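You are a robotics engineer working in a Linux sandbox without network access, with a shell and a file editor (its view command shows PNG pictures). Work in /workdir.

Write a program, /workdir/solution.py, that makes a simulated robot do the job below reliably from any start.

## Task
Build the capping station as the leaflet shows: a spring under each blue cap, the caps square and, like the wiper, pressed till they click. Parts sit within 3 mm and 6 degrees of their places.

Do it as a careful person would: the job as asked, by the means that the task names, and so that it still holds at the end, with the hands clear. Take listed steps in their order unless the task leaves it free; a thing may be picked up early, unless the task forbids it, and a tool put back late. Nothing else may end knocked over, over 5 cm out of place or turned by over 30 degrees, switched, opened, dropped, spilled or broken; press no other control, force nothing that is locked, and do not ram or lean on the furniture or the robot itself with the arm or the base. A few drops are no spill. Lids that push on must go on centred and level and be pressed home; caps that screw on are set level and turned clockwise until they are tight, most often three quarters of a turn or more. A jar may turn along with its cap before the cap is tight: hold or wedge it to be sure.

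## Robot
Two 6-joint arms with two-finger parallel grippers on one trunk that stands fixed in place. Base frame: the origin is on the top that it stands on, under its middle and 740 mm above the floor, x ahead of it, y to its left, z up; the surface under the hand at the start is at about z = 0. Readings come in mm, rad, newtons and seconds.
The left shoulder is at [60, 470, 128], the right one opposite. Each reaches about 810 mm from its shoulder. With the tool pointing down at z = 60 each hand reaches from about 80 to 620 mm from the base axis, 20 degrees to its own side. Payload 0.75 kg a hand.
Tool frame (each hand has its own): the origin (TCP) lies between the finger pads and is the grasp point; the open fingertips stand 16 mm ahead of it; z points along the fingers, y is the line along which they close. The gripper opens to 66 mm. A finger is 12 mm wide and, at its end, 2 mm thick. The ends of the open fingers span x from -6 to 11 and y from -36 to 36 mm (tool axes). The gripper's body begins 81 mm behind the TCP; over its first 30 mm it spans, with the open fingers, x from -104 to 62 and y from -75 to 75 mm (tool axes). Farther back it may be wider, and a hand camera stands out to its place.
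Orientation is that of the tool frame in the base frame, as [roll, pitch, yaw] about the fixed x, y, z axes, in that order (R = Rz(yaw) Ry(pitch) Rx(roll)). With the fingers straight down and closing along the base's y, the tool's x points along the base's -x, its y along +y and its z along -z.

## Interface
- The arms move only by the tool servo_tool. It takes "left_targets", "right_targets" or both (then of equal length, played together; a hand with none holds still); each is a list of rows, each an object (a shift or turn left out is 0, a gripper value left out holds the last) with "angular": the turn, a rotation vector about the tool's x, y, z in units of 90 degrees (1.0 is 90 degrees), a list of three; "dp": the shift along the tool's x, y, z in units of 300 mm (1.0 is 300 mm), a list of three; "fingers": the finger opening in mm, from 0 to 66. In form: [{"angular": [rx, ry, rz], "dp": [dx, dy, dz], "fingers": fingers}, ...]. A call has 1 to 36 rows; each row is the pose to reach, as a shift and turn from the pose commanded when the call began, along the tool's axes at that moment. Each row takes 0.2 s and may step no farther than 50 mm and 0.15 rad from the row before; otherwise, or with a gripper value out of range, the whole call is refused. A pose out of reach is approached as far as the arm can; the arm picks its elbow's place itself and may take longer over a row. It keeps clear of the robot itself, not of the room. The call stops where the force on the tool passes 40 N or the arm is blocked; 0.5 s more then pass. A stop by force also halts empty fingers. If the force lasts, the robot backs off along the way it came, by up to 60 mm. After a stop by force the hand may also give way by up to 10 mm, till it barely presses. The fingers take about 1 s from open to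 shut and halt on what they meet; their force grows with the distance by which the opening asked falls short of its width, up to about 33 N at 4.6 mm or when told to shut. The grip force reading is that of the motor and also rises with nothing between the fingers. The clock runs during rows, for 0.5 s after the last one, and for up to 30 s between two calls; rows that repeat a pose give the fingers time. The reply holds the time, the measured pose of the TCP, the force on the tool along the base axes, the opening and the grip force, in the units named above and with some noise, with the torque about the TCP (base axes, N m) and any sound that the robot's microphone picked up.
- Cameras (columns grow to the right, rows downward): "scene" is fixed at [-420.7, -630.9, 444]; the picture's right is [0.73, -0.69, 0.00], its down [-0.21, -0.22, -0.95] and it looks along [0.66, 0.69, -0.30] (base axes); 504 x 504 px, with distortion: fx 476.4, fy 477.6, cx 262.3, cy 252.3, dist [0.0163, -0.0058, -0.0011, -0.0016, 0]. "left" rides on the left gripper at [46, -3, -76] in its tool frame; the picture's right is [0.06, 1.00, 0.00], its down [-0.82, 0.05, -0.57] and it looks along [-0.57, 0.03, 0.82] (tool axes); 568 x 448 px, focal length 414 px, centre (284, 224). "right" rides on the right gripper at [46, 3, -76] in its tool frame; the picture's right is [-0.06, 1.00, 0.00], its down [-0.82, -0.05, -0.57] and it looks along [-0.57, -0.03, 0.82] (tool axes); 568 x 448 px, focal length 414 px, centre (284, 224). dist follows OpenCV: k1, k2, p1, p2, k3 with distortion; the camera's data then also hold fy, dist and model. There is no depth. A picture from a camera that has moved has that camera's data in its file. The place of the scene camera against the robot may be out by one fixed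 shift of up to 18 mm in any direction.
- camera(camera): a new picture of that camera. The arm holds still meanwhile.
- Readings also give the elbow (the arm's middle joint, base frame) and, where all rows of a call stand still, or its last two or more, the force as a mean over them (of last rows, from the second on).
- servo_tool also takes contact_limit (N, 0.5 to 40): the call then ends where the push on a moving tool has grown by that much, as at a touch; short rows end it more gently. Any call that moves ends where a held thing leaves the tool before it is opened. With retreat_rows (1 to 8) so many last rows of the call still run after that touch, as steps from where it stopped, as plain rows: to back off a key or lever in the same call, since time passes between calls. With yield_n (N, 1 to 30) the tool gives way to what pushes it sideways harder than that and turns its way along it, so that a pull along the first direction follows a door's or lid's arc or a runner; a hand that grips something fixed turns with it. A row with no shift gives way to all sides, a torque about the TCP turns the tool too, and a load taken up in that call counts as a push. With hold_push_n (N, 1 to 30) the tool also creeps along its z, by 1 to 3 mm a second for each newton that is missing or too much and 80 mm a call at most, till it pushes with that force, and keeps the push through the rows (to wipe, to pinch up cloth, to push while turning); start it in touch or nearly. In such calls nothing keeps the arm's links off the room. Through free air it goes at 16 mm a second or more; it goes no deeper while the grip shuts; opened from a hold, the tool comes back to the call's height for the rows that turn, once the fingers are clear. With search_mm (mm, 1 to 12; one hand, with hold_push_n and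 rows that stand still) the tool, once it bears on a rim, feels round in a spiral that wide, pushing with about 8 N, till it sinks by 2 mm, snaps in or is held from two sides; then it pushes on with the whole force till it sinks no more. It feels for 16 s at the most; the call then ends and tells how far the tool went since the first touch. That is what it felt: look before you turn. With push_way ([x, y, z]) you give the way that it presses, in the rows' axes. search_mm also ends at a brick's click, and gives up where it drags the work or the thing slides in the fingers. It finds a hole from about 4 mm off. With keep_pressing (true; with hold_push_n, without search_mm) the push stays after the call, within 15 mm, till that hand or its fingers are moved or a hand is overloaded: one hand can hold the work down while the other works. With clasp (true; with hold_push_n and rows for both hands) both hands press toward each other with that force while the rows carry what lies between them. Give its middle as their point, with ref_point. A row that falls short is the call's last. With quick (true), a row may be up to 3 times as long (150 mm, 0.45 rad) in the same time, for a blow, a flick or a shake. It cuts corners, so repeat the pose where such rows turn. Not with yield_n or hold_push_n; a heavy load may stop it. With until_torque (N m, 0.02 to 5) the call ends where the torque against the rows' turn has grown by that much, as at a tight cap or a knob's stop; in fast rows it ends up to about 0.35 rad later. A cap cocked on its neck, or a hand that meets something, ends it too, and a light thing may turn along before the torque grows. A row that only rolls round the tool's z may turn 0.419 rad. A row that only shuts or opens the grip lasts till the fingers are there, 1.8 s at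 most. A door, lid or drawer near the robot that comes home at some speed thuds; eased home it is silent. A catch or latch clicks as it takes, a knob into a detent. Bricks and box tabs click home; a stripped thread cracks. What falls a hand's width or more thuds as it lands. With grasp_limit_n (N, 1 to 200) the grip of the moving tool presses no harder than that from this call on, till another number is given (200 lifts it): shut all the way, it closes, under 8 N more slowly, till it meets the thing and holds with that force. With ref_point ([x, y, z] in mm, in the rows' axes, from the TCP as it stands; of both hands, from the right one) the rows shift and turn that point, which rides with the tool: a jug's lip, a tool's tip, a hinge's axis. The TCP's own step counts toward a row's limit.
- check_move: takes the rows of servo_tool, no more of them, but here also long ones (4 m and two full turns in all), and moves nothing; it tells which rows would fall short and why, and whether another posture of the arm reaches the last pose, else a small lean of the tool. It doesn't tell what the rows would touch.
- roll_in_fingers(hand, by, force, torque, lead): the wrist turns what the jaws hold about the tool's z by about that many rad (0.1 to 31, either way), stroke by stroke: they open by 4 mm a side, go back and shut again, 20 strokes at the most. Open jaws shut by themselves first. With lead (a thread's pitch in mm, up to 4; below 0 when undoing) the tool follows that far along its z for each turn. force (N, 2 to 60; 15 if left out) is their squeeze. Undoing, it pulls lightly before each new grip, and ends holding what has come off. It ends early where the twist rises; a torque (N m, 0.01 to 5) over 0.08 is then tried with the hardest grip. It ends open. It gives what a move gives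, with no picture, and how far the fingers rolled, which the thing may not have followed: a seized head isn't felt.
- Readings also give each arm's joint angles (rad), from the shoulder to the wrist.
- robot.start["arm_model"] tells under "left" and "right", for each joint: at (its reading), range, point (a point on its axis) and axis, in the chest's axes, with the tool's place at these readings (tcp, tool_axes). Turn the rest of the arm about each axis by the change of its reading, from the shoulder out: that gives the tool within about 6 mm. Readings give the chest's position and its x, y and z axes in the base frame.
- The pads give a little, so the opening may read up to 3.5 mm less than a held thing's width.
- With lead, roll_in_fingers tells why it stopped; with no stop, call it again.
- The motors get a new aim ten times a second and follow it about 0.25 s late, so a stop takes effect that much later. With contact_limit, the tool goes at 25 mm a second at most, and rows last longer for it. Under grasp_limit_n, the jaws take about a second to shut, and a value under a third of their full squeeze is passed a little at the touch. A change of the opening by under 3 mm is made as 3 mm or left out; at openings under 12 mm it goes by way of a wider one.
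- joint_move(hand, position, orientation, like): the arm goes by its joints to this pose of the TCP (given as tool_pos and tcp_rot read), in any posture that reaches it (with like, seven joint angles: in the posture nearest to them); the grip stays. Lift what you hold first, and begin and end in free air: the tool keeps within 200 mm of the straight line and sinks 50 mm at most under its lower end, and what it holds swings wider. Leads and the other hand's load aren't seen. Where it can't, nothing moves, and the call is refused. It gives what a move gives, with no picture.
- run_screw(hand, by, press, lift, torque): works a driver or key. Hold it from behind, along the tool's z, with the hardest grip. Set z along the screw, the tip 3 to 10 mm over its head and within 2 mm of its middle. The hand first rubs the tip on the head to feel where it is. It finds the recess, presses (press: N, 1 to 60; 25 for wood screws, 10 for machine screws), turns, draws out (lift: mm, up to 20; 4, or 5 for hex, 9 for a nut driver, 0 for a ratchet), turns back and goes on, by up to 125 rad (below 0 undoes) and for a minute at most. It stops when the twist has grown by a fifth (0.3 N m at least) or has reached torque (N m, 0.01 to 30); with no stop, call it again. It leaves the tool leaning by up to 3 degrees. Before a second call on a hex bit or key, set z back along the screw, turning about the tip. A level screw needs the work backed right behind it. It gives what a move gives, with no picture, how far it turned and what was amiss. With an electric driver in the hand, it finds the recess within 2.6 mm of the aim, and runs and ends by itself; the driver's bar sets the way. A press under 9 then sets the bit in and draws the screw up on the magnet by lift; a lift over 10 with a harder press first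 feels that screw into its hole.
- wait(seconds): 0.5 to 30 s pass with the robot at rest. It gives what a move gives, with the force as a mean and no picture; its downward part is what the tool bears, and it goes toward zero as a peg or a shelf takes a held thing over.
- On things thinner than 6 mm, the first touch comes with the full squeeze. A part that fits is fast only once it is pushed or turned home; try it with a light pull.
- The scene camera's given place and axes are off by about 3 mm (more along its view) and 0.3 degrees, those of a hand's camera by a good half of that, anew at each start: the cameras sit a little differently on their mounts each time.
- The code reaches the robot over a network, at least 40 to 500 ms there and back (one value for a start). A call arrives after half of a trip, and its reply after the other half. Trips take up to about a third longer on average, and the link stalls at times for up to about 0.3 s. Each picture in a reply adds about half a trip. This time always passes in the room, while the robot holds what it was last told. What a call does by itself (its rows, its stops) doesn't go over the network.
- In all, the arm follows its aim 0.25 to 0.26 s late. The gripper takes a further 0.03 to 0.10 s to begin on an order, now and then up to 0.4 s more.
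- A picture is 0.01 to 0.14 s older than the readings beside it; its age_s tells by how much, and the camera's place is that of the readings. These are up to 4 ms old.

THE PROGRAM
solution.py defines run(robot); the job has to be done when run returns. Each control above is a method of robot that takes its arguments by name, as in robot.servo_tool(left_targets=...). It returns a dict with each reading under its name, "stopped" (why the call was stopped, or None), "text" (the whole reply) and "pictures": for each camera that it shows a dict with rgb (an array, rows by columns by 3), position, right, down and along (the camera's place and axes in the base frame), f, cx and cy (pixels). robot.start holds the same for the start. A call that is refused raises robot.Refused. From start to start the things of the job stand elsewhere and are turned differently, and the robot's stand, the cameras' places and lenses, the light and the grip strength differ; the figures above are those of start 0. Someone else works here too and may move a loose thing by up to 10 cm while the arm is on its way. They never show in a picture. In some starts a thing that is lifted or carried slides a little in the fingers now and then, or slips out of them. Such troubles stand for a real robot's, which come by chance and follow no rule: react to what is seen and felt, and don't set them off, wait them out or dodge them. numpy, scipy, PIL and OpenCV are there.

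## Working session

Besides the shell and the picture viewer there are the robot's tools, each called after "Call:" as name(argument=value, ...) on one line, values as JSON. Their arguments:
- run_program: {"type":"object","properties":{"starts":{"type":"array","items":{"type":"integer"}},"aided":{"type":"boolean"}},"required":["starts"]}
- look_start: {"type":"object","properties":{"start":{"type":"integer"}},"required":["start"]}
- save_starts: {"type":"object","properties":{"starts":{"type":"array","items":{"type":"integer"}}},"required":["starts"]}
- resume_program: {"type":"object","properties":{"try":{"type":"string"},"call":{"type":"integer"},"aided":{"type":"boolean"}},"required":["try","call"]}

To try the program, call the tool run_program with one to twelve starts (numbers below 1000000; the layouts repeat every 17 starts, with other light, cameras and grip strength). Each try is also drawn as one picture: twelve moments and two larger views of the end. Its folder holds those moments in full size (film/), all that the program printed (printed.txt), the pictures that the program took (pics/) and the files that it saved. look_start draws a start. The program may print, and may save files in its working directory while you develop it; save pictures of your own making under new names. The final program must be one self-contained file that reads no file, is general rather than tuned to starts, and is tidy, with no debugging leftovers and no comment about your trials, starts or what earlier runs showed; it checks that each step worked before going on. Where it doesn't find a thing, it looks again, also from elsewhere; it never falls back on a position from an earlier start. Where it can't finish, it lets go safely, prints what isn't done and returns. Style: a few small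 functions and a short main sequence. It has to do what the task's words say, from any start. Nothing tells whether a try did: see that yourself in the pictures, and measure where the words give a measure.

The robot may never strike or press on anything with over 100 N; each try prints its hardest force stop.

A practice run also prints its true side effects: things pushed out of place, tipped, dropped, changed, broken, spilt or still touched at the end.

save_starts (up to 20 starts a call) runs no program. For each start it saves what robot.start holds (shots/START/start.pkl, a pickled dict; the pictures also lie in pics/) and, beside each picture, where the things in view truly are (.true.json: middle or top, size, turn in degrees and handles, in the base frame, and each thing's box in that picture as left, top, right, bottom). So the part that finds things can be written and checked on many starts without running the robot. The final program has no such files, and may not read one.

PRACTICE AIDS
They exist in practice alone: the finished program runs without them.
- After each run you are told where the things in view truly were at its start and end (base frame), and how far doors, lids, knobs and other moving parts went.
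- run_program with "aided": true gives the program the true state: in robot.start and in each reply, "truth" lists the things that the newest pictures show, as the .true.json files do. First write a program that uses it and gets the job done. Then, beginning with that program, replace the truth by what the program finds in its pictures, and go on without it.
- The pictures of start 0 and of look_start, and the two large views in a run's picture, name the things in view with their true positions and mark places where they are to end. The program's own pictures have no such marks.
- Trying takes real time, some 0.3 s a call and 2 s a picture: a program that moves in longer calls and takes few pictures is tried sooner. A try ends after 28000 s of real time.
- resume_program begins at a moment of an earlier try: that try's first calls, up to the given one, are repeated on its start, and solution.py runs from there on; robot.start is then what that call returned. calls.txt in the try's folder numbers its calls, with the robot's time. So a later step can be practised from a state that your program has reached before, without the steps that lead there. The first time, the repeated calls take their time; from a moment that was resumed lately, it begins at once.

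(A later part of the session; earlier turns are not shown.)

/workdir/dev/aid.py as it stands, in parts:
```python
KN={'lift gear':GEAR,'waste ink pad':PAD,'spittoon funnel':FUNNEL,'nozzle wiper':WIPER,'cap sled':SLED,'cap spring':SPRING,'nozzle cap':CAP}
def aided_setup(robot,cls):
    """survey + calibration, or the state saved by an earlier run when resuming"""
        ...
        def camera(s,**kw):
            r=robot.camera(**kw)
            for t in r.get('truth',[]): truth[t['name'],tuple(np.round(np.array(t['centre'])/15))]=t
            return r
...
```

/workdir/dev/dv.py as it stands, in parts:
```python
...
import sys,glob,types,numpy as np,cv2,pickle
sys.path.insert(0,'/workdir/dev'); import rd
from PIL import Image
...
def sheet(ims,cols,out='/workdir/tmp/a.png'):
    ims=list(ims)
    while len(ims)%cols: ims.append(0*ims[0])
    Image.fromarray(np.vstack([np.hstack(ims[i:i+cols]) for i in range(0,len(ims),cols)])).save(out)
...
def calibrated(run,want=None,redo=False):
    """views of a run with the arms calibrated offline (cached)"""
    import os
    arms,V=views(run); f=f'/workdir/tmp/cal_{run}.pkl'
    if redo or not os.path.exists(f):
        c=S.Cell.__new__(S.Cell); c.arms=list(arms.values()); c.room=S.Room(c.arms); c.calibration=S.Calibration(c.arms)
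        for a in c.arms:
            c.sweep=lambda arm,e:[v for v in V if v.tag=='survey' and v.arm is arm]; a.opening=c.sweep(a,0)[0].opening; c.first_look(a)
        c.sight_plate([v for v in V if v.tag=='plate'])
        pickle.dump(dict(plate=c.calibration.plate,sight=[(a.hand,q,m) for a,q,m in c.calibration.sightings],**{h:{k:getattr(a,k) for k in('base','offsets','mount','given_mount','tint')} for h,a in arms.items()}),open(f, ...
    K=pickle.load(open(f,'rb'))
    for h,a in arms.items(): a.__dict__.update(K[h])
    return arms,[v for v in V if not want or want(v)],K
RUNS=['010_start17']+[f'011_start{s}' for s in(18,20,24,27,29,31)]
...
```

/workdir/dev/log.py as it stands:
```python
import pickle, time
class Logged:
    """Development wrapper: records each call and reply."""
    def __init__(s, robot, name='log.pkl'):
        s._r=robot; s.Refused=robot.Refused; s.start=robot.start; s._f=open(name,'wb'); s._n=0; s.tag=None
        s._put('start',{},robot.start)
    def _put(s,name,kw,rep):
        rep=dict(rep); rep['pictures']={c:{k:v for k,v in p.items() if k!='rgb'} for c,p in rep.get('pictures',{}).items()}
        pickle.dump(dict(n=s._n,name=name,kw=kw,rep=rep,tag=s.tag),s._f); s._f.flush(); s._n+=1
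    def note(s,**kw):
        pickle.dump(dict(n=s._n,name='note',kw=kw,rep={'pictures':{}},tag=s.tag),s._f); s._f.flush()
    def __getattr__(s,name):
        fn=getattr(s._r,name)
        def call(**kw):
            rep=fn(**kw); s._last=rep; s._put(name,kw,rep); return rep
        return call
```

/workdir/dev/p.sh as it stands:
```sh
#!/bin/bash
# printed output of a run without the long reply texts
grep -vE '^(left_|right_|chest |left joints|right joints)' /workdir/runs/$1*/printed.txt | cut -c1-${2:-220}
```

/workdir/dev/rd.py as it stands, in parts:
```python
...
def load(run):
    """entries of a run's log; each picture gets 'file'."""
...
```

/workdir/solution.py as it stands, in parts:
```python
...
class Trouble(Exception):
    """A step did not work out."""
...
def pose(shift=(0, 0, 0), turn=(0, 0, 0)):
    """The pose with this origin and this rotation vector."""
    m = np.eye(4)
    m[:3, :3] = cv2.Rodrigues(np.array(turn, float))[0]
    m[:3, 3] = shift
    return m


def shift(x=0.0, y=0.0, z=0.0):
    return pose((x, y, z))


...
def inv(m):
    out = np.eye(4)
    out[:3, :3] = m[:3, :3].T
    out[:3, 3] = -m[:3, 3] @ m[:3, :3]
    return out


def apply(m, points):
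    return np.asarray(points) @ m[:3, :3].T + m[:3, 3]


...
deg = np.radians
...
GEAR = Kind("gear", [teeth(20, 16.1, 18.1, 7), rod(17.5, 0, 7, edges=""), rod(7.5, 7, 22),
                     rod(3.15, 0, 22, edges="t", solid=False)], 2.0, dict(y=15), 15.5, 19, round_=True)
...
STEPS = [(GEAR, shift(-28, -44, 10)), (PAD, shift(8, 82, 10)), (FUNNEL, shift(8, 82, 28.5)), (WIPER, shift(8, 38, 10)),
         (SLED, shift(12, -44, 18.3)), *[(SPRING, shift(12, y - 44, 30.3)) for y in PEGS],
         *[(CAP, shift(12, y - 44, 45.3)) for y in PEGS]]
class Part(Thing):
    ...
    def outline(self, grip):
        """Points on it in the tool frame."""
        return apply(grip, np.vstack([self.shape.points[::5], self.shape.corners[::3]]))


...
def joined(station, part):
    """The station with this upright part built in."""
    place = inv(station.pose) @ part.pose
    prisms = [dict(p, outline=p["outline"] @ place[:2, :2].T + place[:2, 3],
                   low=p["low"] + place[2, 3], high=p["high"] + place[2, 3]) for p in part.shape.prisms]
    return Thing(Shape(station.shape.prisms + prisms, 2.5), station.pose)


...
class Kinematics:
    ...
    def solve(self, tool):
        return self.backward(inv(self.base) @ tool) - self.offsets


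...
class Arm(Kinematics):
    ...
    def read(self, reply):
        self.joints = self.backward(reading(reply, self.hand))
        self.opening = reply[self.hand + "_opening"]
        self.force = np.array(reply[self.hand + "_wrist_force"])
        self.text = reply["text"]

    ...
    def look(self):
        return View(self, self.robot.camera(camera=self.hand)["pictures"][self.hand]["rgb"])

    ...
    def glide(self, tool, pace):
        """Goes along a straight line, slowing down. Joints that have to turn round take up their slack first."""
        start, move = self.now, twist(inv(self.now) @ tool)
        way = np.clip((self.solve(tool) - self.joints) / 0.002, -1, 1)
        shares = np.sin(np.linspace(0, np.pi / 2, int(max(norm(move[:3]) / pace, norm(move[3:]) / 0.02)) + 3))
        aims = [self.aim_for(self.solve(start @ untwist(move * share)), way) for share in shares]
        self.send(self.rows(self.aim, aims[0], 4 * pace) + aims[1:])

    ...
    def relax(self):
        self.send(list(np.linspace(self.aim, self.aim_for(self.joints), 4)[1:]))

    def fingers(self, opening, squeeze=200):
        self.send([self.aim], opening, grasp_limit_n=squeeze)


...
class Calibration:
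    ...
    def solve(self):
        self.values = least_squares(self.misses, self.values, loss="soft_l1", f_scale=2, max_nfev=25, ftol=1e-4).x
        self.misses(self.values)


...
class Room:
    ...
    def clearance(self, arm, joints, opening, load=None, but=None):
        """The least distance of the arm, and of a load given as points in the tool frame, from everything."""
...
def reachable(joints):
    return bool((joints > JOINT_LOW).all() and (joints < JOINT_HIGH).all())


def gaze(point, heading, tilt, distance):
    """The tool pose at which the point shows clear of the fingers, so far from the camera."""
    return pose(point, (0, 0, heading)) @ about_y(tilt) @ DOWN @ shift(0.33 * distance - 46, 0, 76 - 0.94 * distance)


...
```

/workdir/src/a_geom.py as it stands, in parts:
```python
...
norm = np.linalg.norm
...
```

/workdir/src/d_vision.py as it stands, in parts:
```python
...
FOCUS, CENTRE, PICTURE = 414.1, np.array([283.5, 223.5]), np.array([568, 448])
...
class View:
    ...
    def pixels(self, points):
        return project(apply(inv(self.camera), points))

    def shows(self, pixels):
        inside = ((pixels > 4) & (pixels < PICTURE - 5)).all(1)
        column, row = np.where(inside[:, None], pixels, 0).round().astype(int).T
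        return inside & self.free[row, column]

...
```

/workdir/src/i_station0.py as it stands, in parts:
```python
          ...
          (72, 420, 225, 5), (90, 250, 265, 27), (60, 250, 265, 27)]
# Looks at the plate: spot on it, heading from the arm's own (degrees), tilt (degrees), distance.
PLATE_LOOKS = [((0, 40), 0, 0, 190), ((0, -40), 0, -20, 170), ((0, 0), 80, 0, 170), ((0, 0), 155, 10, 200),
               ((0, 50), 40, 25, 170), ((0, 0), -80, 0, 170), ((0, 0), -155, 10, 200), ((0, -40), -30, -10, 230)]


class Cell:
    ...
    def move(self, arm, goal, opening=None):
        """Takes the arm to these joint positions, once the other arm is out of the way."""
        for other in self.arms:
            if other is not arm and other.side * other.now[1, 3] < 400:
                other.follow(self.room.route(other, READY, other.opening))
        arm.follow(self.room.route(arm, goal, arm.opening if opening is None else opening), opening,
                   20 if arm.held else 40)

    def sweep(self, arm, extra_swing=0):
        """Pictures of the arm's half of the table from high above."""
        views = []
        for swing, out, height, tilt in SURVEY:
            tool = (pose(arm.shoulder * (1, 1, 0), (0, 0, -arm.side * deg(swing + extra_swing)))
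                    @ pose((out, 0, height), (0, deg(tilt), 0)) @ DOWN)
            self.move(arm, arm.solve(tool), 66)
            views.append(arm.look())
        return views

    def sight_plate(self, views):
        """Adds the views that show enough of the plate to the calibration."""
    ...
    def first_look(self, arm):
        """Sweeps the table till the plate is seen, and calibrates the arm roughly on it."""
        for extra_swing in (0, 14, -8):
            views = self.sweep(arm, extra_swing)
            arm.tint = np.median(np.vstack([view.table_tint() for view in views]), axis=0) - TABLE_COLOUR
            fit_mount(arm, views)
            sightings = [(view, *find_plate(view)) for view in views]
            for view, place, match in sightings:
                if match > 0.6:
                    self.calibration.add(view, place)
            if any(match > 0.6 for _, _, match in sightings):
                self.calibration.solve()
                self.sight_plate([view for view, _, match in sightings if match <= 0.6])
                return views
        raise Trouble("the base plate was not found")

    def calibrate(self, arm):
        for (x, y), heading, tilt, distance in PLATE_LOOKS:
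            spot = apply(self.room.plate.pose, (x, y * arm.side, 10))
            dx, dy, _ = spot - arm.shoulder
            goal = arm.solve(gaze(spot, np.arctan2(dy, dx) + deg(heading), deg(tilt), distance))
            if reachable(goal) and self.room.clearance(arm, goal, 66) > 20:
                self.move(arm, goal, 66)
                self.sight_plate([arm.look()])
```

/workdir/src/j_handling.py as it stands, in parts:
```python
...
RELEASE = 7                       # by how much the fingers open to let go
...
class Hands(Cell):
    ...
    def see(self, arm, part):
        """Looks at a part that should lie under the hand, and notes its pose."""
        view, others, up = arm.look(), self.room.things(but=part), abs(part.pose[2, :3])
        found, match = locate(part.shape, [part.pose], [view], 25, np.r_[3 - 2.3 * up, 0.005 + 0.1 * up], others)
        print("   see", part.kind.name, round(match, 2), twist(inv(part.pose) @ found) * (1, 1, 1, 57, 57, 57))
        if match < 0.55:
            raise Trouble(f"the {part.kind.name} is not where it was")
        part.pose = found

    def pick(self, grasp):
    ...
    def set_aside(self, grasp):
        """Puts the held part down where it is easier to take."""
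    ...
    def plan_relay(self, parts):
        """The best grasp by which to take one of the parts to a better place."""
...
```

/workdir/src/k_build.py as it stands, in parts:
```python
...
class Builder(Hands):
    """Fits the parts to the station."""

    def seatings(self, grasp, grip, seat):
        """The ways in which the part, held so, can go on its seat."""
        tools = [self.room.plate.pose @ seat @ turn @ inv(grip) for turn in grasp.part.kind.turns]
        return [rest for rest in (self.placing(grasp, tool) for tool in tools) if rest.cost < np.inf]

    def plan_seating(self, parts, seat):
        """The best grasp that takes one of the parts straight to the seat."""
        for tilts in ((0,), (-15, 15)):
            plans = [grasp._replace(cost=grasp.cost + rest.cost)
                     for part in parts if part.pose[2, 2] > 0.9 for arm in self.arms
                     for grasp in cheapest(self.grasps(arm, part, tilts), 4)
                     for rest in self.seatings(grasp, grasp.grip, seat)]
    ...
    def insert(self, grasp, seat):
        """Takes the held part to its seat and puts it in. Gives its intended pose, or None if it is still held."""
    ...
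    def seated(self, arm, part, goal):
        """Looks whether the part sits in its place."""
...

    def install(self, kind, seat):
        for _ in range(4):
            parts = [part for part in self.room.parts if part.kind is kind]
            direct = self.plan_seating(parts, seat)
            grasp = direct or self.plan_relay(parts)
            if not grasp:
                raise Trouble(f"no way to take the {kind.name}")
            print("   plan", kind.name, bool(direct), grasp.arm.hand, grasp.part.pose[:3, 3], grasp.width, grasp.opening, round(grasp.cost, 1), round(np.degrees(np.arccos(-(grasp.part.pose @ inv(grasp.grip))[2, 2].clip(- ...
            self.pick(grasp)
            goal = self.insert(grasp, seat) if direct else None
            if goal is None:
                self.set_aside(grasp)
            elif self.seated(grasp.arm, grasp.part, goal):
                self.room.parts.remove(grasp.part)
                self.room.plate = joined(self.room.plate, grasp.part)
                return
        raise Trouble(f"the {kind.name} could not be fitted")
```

Call:
run_program(starts=[0], aided=true)

```text
start 0: the program ran to its end; ended at 173 s after 69 calls; force stops 0; side effects: none; picture: runs/015_start0/film.png
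truly, at the start (base frame, mm): lift gear middle [144.0, -7.0, 11.0], turned -115.0 degrees; waste ink pad middle [435.0, 43.0, 17.0], turned -146.0 degrees; spittoon funnel middle [127.0, 322.0, 15.0], turned 64.0 degrees; cap sled middle [84.0, 102.0, 17.0], turned -99.0 degrees; cap spring middle [264.0, 204.0, 8.0], turned 101.0 degrees; cap spring middle [255.0, -128.0, 8.0], turned -20.0 degrees; cap spring middle [423.0, -57.0, 8.0], turned 28.0 degrees; cap spring middle [365.0, -93.0, 8.0], turned 170.0 degrees; nozzle wiper middle [342.0, 280.0, 16.0], turned 140.0 degrees; nozzle cap middle [288.0, -259.0, 9.0], turned 89.0 degrees; nozzle cap middle [427.0, -114.0, 9.0], turned 60.0 degrees; nozzle cap middle [507.0, -270.0, 9.0], turned 34.0 degrees; nozzle cap middle [222.0, -195.0, 9.0], turned -78.0 degrees; peg strip middle [375.0, -255.0, 8.0], turned -90.0 degrees; station leaflet middle [619.0, 59.0, 133.0], turned -87.0 degrees
truly, at the end (base frame, mm): lift gear middle [84.0, -9.0, 11.0], turned -118.0 degrees; waste ink pad middle [435.0, 43.0, 17.0], turned -146.0 degrees; spittoon funnel middle [127.0, 322.0, 15.0], turned 64.0 degrees; cap sled middle [84.0, 102.0, 17.0], turned -99.0 degrees; cap spring middle [264.0, 204.0, 8.0], turned 101.0 degrees; cap spring middle [255.0, -128.0, 8.0], turned -20.0 degrees; cap spring middle [423.0, -57.0, 8.0], turned 28.0 degrees; cap spring middle [365.0, -93.0, 8.0], turned 170.0 degrees; nozzle cap middle [288.0, -259.0, 9.0], turned 89.0 degrees; nozzle cap middle [427.0, -114.0, 9.0], turned 60.0 degrees; nozzle cap middle [507.0, -270.0, 9.0], turned 34.0 degrees; nozzle cap middle [222.0, -195.0, 9.0], turned -78.0 degrees; peg strip middle [375.0, -255.0, 8.0], turned -90.0 degrees
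===== gear 68 0
   plan gear True right [144.  -7.   0.] 15 33 0.9 0
   see gear 0.0 [-9.94  6.6  -0.    0.    0.    0.  ]
TROUBLE the gear is not where it was
```

```bash
cd /workdir; dev/p.sh 015 190 | head -150
```

```text
===== gear 68 0
   plan gear True right [144.  -7.   0.] 15 33 0.9 0
   see gear 0.0 [-9.94  6.6  -0.    0.    0.    0.  ]
TROUBLE the gear is not where it was
```

```bash
cd /workdir && ls -ld --time-style=full-iso runs/01* | cut -c30-; for r in runs/011_start18 runs/012_start17 runs/015_start0; do tail -2 $r/calls.txt | cut -c1-150; ls -l --time-style=full-iso $r/pics | sed -n '2p;$p' | cut -c25-; done; head -5 runs/015_start0/calls.txt | cut -c1-200
```

```text
 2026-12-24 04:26:41.453929803 +0000 runs/010_start17
 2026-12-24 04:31:28.837150046 +0000 runs/011_start18
 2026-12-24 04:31:33.673940483 +0000 runs/011_start20
 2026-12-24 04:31:44.641940884 +0000 runs/011_start24
 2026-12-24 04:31:41.765940779 +0000 runs/011_start27
 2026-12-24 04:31:35.437940548 +0000 runs/011_start29
 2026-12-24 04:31:29.133940317 +0000 runs/011_start31
 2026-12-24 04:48:36.633977872 +0000 runs/012_start17
 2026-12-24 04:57:20.485997018 +0000 runs/013_start17
 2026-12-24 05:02:19.874007961 +0000 runs/014_start0
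 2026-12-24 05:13:59.646033537 +0000 runs/015_start0
124 334.6 s camera
125 341.5 s servo_tool
    193 1970-01-01 00:00:00.000000000 +0000 000_left.json
 280262 1970-01-01 00:00:00.000000000 +0000 157_right.png
156 347.1 s servo_tool
157 349.9 s servo_tool
    193 1970-01-01 00:00:00.000000000 +0000 000_left.json
 323940 1970-01-01 00:00:00.000000000 +0000 188_right.png
68 173.1 s servo_tool
69 173.2 s camera
    192 1970-01-01 00:00:00.000000000 +0000 000_left.json
 270069 1970-01-01 00:00:00.000000000 +0000 092_right.png
1 0.8 s joint_move
2 1.7 s joint_move
3 5.6 s servo_tool
4 13.0 s servo_tool
5 13.2 s camera
```

```bash
cd /workdir && python - <<'EOF'
import glob,json,pickle,os
for s in sorted(map(int,os.listdir('shots')))[:17]:
    T={}
    for f in glob.glob(f'shots/{s}/pics/*.true.json')+glob.glob(f'shots/{s}/*.true.json'):
        d=json.load(open(f)); d=d if isinstance(d,list) else d.get('things',d)
        for t in d: T[t['name'],str(t.get('centre'))]=t
    for t in T.values():
        if t.get('tilt',0)>3 or t['foot_top_z'][0]>1 or (s in(10,14) and 'strip' in t['name']): print(s,{k:v for k,v in t.items() if k not in('box','handles')})
EOF
```

```text
1 {'name': 'cap spring', 'centre': [341.0, 54.0, 14.0], 'size': [12.0, 12.0, 15.0], 'yaw': -75.0, 'tilt': 0, 'foot_top_z': [6.0, 21.0]}
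2 {'name': 'cap spring', 'centre': [308.0, 32.0, 18.0], 'size': [12.0, 12.0, 15.0], 'yaw': -138.0, 'tilt': 0, 'foot_top_z': [10.0, 25.0]}
5 {'name': 'cap spring', 'centre': [213.0, 91.0, 18.0], 'size': [12.0, 12.0, 15.0], 'yaw': -144.0, 'tilt': 0, 'foot_top_z': [10.0, 25.0]}
6 {'name': 'cap spring', 'centre': [217.0, -136.0, 14.0], 'size': [12.0, 12.0, 15.0], 'yaw': 33.0, 'tilt': 0, 'foot_top_z': [6.0, 21.0]}
10 {'name': 'cap spring', 'centre': [401.0, -265.0, 6.0], 'size': [12.0, 12.0, 15.0], 'yaw': -141.0, 'tilt': 90, 'foot_top_z': [-2.0, 13.0]}
10 {'name': 'peg strip', 'centre': [394.0, -209.0, 8.0], 'size': [180.0, 36.0, 16.0], 'yaw': -55.0, 'tilt': 0, 'foot_top_z': [0.0, 16.0]}
11 {'name': 'cap spring', 'centre': [286.0, -41.0, 18.0], 'size': [12.0, 12.0, 15.0], 'yaw': -131.0, 'tilt': 0, 'foot_top_z': [10.0, 25.0]}
14 {'name': 'cap spring', 'centre': [434.0, -223.0, 6.0], 'size': [12.0, 12.0, 15.0], 'yaw': 101.0, 'tilt': 90, 'foot_top_z': [-2.0, 13.0]}
14 {'name': 'cap spring', 'centre': [306.0, -56.0, 18.0], 'size': [12.0, 12.0, 15.0], 'yaw': -145.0, 'tilt': 0, 'foot_top_z': [10.0, 25.0]}
14 {'name': 'peg strip', 'centre': [453.0, -189.0, 8.0], 'size': [180.0, 36.0, 16.0], 'yaw': -71.0, 'tilt': 0, 'foot_top_z': [0.0, 16.0]}
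16 {'name': 'cap spring', 'centre': [277.0, -44.0, 14.0], 'size': [12.0, 12.0, 15.0], 'yaw': 108.0, 'tilt': 0, 'foot_top_z': [6.0, 21.0]}
```

```bash
cd /workdir && cat > tmp/t23.py <<'EOF'
import sys; sys.path.insert(0,'/workdir/dev')
from dv import *
ims=[]
for run in RUNS:
    arms,V,K=calibrated(run,lambda v:v.tag in('survey','plate')); n=0
    for v in V[::1]:
        for t in v.truth or []:
            odd=t['foot_top_z'][0]!=0
            if t['name']=='cap spring' and (v.tag=='survey' and n<8 or odd):
                uv=v.pixels(np.array([t['centre']]))
                if v.shows(uv)[0] and (uv>20).all() and (uv<PICTURE-20).all():
                    c=uv[0].round().astype(int); n+=not odd
                    im=cv2.resize((255*(v.rgb[c[1]-20:c[1]+20,c[0]-20:c[0]+20]/255.)**.7).astype(np.uint8)[::-1,::-1],None,fx=3,fy=3,interpolation=cv2.INTER_CUBIC)
                    cv2.putText(im,f"{run[-2:]} {norm(v.camera[:3,3]-t['centre']):.0f}",(2,10),0,.35,(255,255,0)); ims.append(im)
print(len(ims)); sheet(ims[:120],12)
EOF
python tmp/t23.py
```

```text
89
```

View /workdir/tmp/a.png

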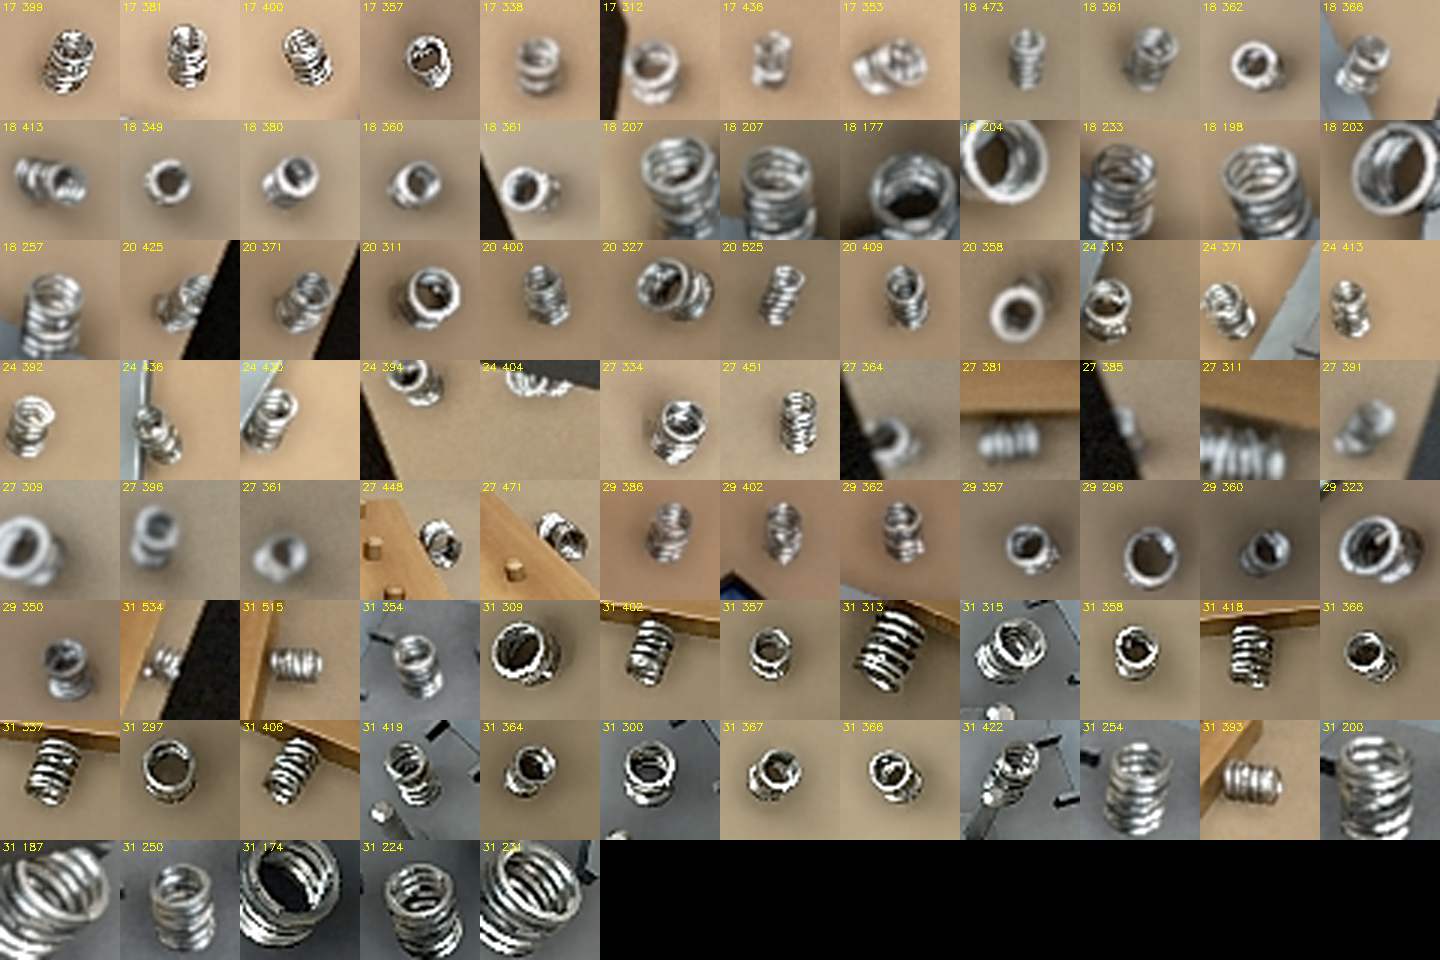

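```bash
cd /workdir && python - <<'EOF'
s=open('src/i_station0.py').read()
s=s.replace('''        views = []
        for swing''','''        for swing''').replace('''            views.append(arm.look())
        return views
''','''            yield arm.look()
''').replace("views = self.sweep(arm, extra_swing)","views = list(self.sweep(arm, extra_swing))")
s=s[:s.index("    def calibrate(self, arm):")]+'''    def looks(self, arm, poses):
        """Pictures of spots, each from a heading beside the arm's own, a tilt (both in degrees) and a distance."""
        for spot, heading, tilt, distance in poses:
            dx, dy, _ = spot - arm.shoulder
            goal = arm.solve(gaze(spot, np.arctan2(dy, dx) + deg(heading), deg(tilt), distance))
            if reachable(goal) and self.room.clearance(arm, goal, 66) > 20:
                self.move(arm, goal, 66)
                yield arm.look()

    def plate_looks(self, arm):
        return self.looks(arm, [(apply(self.room.plate.pose, (0, y * arm.side, 10)), *rest) for y, *rest in PLATE_LOOKS])

    def calibrate(self, arm):
        views = []
        for view in self.plate_looks(arm):
            self.sight_plate([view])
            views.append(view)
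        return views

    def views_round(self, spot):
        """Pictures of the surroundings of a spot, and then of everything."""
        arms = sorted(self.arms, key=lambda arm: norm(spot - arm.shoulder))
        yield from self.looks(arms[0], [(spot * (1, 1, 0), *rest) for rest in NEAR_LOOKS])
        for extra_swing, arm in itertools.product((0, 12), arms):
            yield from self.sweep(arm, extra_swing)
            yield from self.plate_looks(arm)

    def look_for(self, kind, count, spot):
        """Searches, from this spot outward, till so many loose parts of the kind are known."""
        views = self.views_round(spot)
        while sum(part.kind is kind for part in self.room.parts) < count:
            view = next(views, None)
            if view is None:
                raise Trouble(f"a {kind.name} was not found")
            self.room.parts += self.detect(view, [kind])
'''
s=s.replace('''# Looks at the plate: spot on it, heading from the arm's own (degrees), tilt (degrees), distance.
PLATE_LOOKS = [((0, 40), 0, 0, 190), ((0, -40), 0, -20, 170), ((0, 0), 80, 0, 170), ((0, 0), 155, 10, 200),
               ((0, 50), 40, 25, 170), ((0, 0), -80, 0, 170), ((0, 0), -155, 10, 200), ((0, -40), -30, -10, 230)]
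''','''# Looks at the plate: how far along it toward the arm, heading from the arm's own, tilt (both in degrees), distance.
PLATE_LOOKS = [(40, 0, 0, 190), (-40, 0, -20, 170), (0, 80, 0, 170), (0, 155, 10, 200),
               (50, 40, 25, 170), (0, -80, 0, 170), (0, -155, 10, 200), (-40, -30, -10, 230)]
NEAR_LOOKS = [(0, 0, 260), (90, 0, 240), (-90, 0, 240), (0, 30, 300), (160, 0, 240)]
''')
open('src/i_station0.py','w').write(s)

s=open('src/j_handling.py').read()
s=s.replace('''        if match < 0.55:
            raise Trouble(f"the {part.kind.name} is not where it was")''','''        if match < 0.55:
            self.room.parts.remove(part)
            raise Trouble(f"the {part.kind.name} is not where it was")''')
s+='''
    def recover(self, grasp):
        """Frees the hand after a mishap."""
        arm, part = grasp.arm, grasp.part
        arm.relax()
        if arm.held and arm.opening < grasp.width - 6:
            part.pose, arm.held = arm.now @ part.grip, None
            self.room.parts.remove(part)
        if not arm.held:
            arm.fingers(grasp.width + RELEASE)
        if self.room.clearance(arm, arm.joints, arm.opening, part.outline(part.grip) if arm.held else None, arm.held) < 20:
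            arm.glide(shift(z=35) @ arm.now, 3)
        if arm.held:
            self.set_aside(grasp)
'''
open('src/j_handling.py','w').write(s)

s=open('src/k_build.py').read()
s=s[:s.index("    def install(self")]+'''    def advance(self, grasp, seat):
        """Takes the part to its seat, or without one to a free spot. Tells whether it is now built in."""
        self.pick(grasp)
        goal = None if seat is None else self.insert(grasp, seat)
        if goal is None:
            self.set_aside(grasp)
        elif self.seated(grasp.arm, grasp.part, goal):
            self.room.parts.remove(grasp.part)
            self.room.plate = joined(self.room.plate, grasp.part)
            self.to_do.pop(0)
            return True
        return False

    def in_the_way(self):
        """The loose parts that stand on the bare plate."""
        return [part for part in self.room.parts if len(self.to_do) == len(STEPS) and part.kind is not GEAR
                and self.room.plate.distance(apply(part.pose, part.shape.corners)).min() < 2 < part.pose[2, 3]]

    def install(self, kind, seat):
        for _ in range(12):
            parts = [part for part in self.room.parts if part.kind is kind]
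            direct = None if self.in_the_way() else self.plan_seating(parts, seat)
            grasp = direct or self.plan_relay(self.in_the_way() or parts)
            if not grasp:
                raise Trouble(f"no way to take the {kind.name}")
            print("   plan", grasp.part.kind.name, bool(direct), grasp.arm.hand, grasp.part.pose[:3, 3], grasp.width, grasp.opening, round(grasp.cost, 1), round(np.degrees(np.arccos(-(grasp.part.pose @ inv(grasp.grip))[2, 2].clip(-1, 1)))))
            try:
                if self.advance(grasp, seat if direct else None):
                    return
            except Trouble as trouble:
                print("Trying again:", trouble)
                self.recover(grasp)
            self.look_for(grasp.part.kind, sum(k is grasp.part.kind for k, _ in self.to_do), grasp.part.pose[:3, 3])
        raise Trouble(f"the {kind.name} could not be fitted")
'''
s=s.replace('''    """Fits the parts to the station."""
''','''    """Fits the parts to the station."""

    def __init__(self, robot):
        super().__init__(robot)
        self.to_do = list(STEPS)
''')
open('src/k_build.py','w').write(s)
s=open('dev/dv.py').read()
s=s.replace("c.sweep=lambda arm,e:","c.sweep=lambda arm,e=0:")
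open('dev/dv.py','w').write(s)
EOF
cat > dev/exp10.py <<'EOF'
def run(robot):
    import time
    robot=Logged(robot); c=aided_setup(robot,Builder); t0=time.time()
    def detect(view,kinds):
        out=[]
        for t in robot._last.get('truth',[]):
            if KN.get(t['name']) in kinds:
                P=pose([*t['centre'][:2],t['foot_top_z'][0]],(0,0,deg(t['yaw']+90)))
                if all(norm(p.pose[:2,3]-P[:2,3])>10 for p in c.room.parts) and all(norm(apply(c.room.plate.pose,s[:3,3])-P[:3,3])>5 for k,s in STEPS[:len(STEPS)-len(c.to_do)]):
                    print('   found',t['name'],t['centre'],t['tilt'])
                    if t['tilt']>10: raise Trouble('toppled')
                    out.append(Part(KN[t['name']],P))
        return out
    c.detect=detect
    for kind,seat in STEPS:
        robot.tag=kind.name; print('=====',kind.name,robot._n,round(time.time()-t0))
        try: c.install(kind,seat)
        except Trouble as e: print('TROUBLE',e); break
        goal=c.room.plate.pose@seat
        print('   truth',[(t['centre'],t['yaw'],t['tilt'],t['foot_top_z']) for t in robot._last.get('truth',[]) if KN.get(t['name']) is kind and norm(t['centre'][:2]-goal[:2,3])<14],goal[:3,3])
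    robot.tag='end'
    for a in c.arms:
        if not a.held: list(c.looks(a,[(apply(c.room.plate.pose,(12,-20,30)),h,t,d) for h,t,d in((0,0,200),(90,15,180),(-90,15,180))]))
    for i in range(25): print('.')
EOF
dev/mk.sh src/*.py dev/log.py dev/aid.py dev/exp10.py; python -m pyflakes solution.py 2>/dev/null
```

```text
1168 solution.py
```

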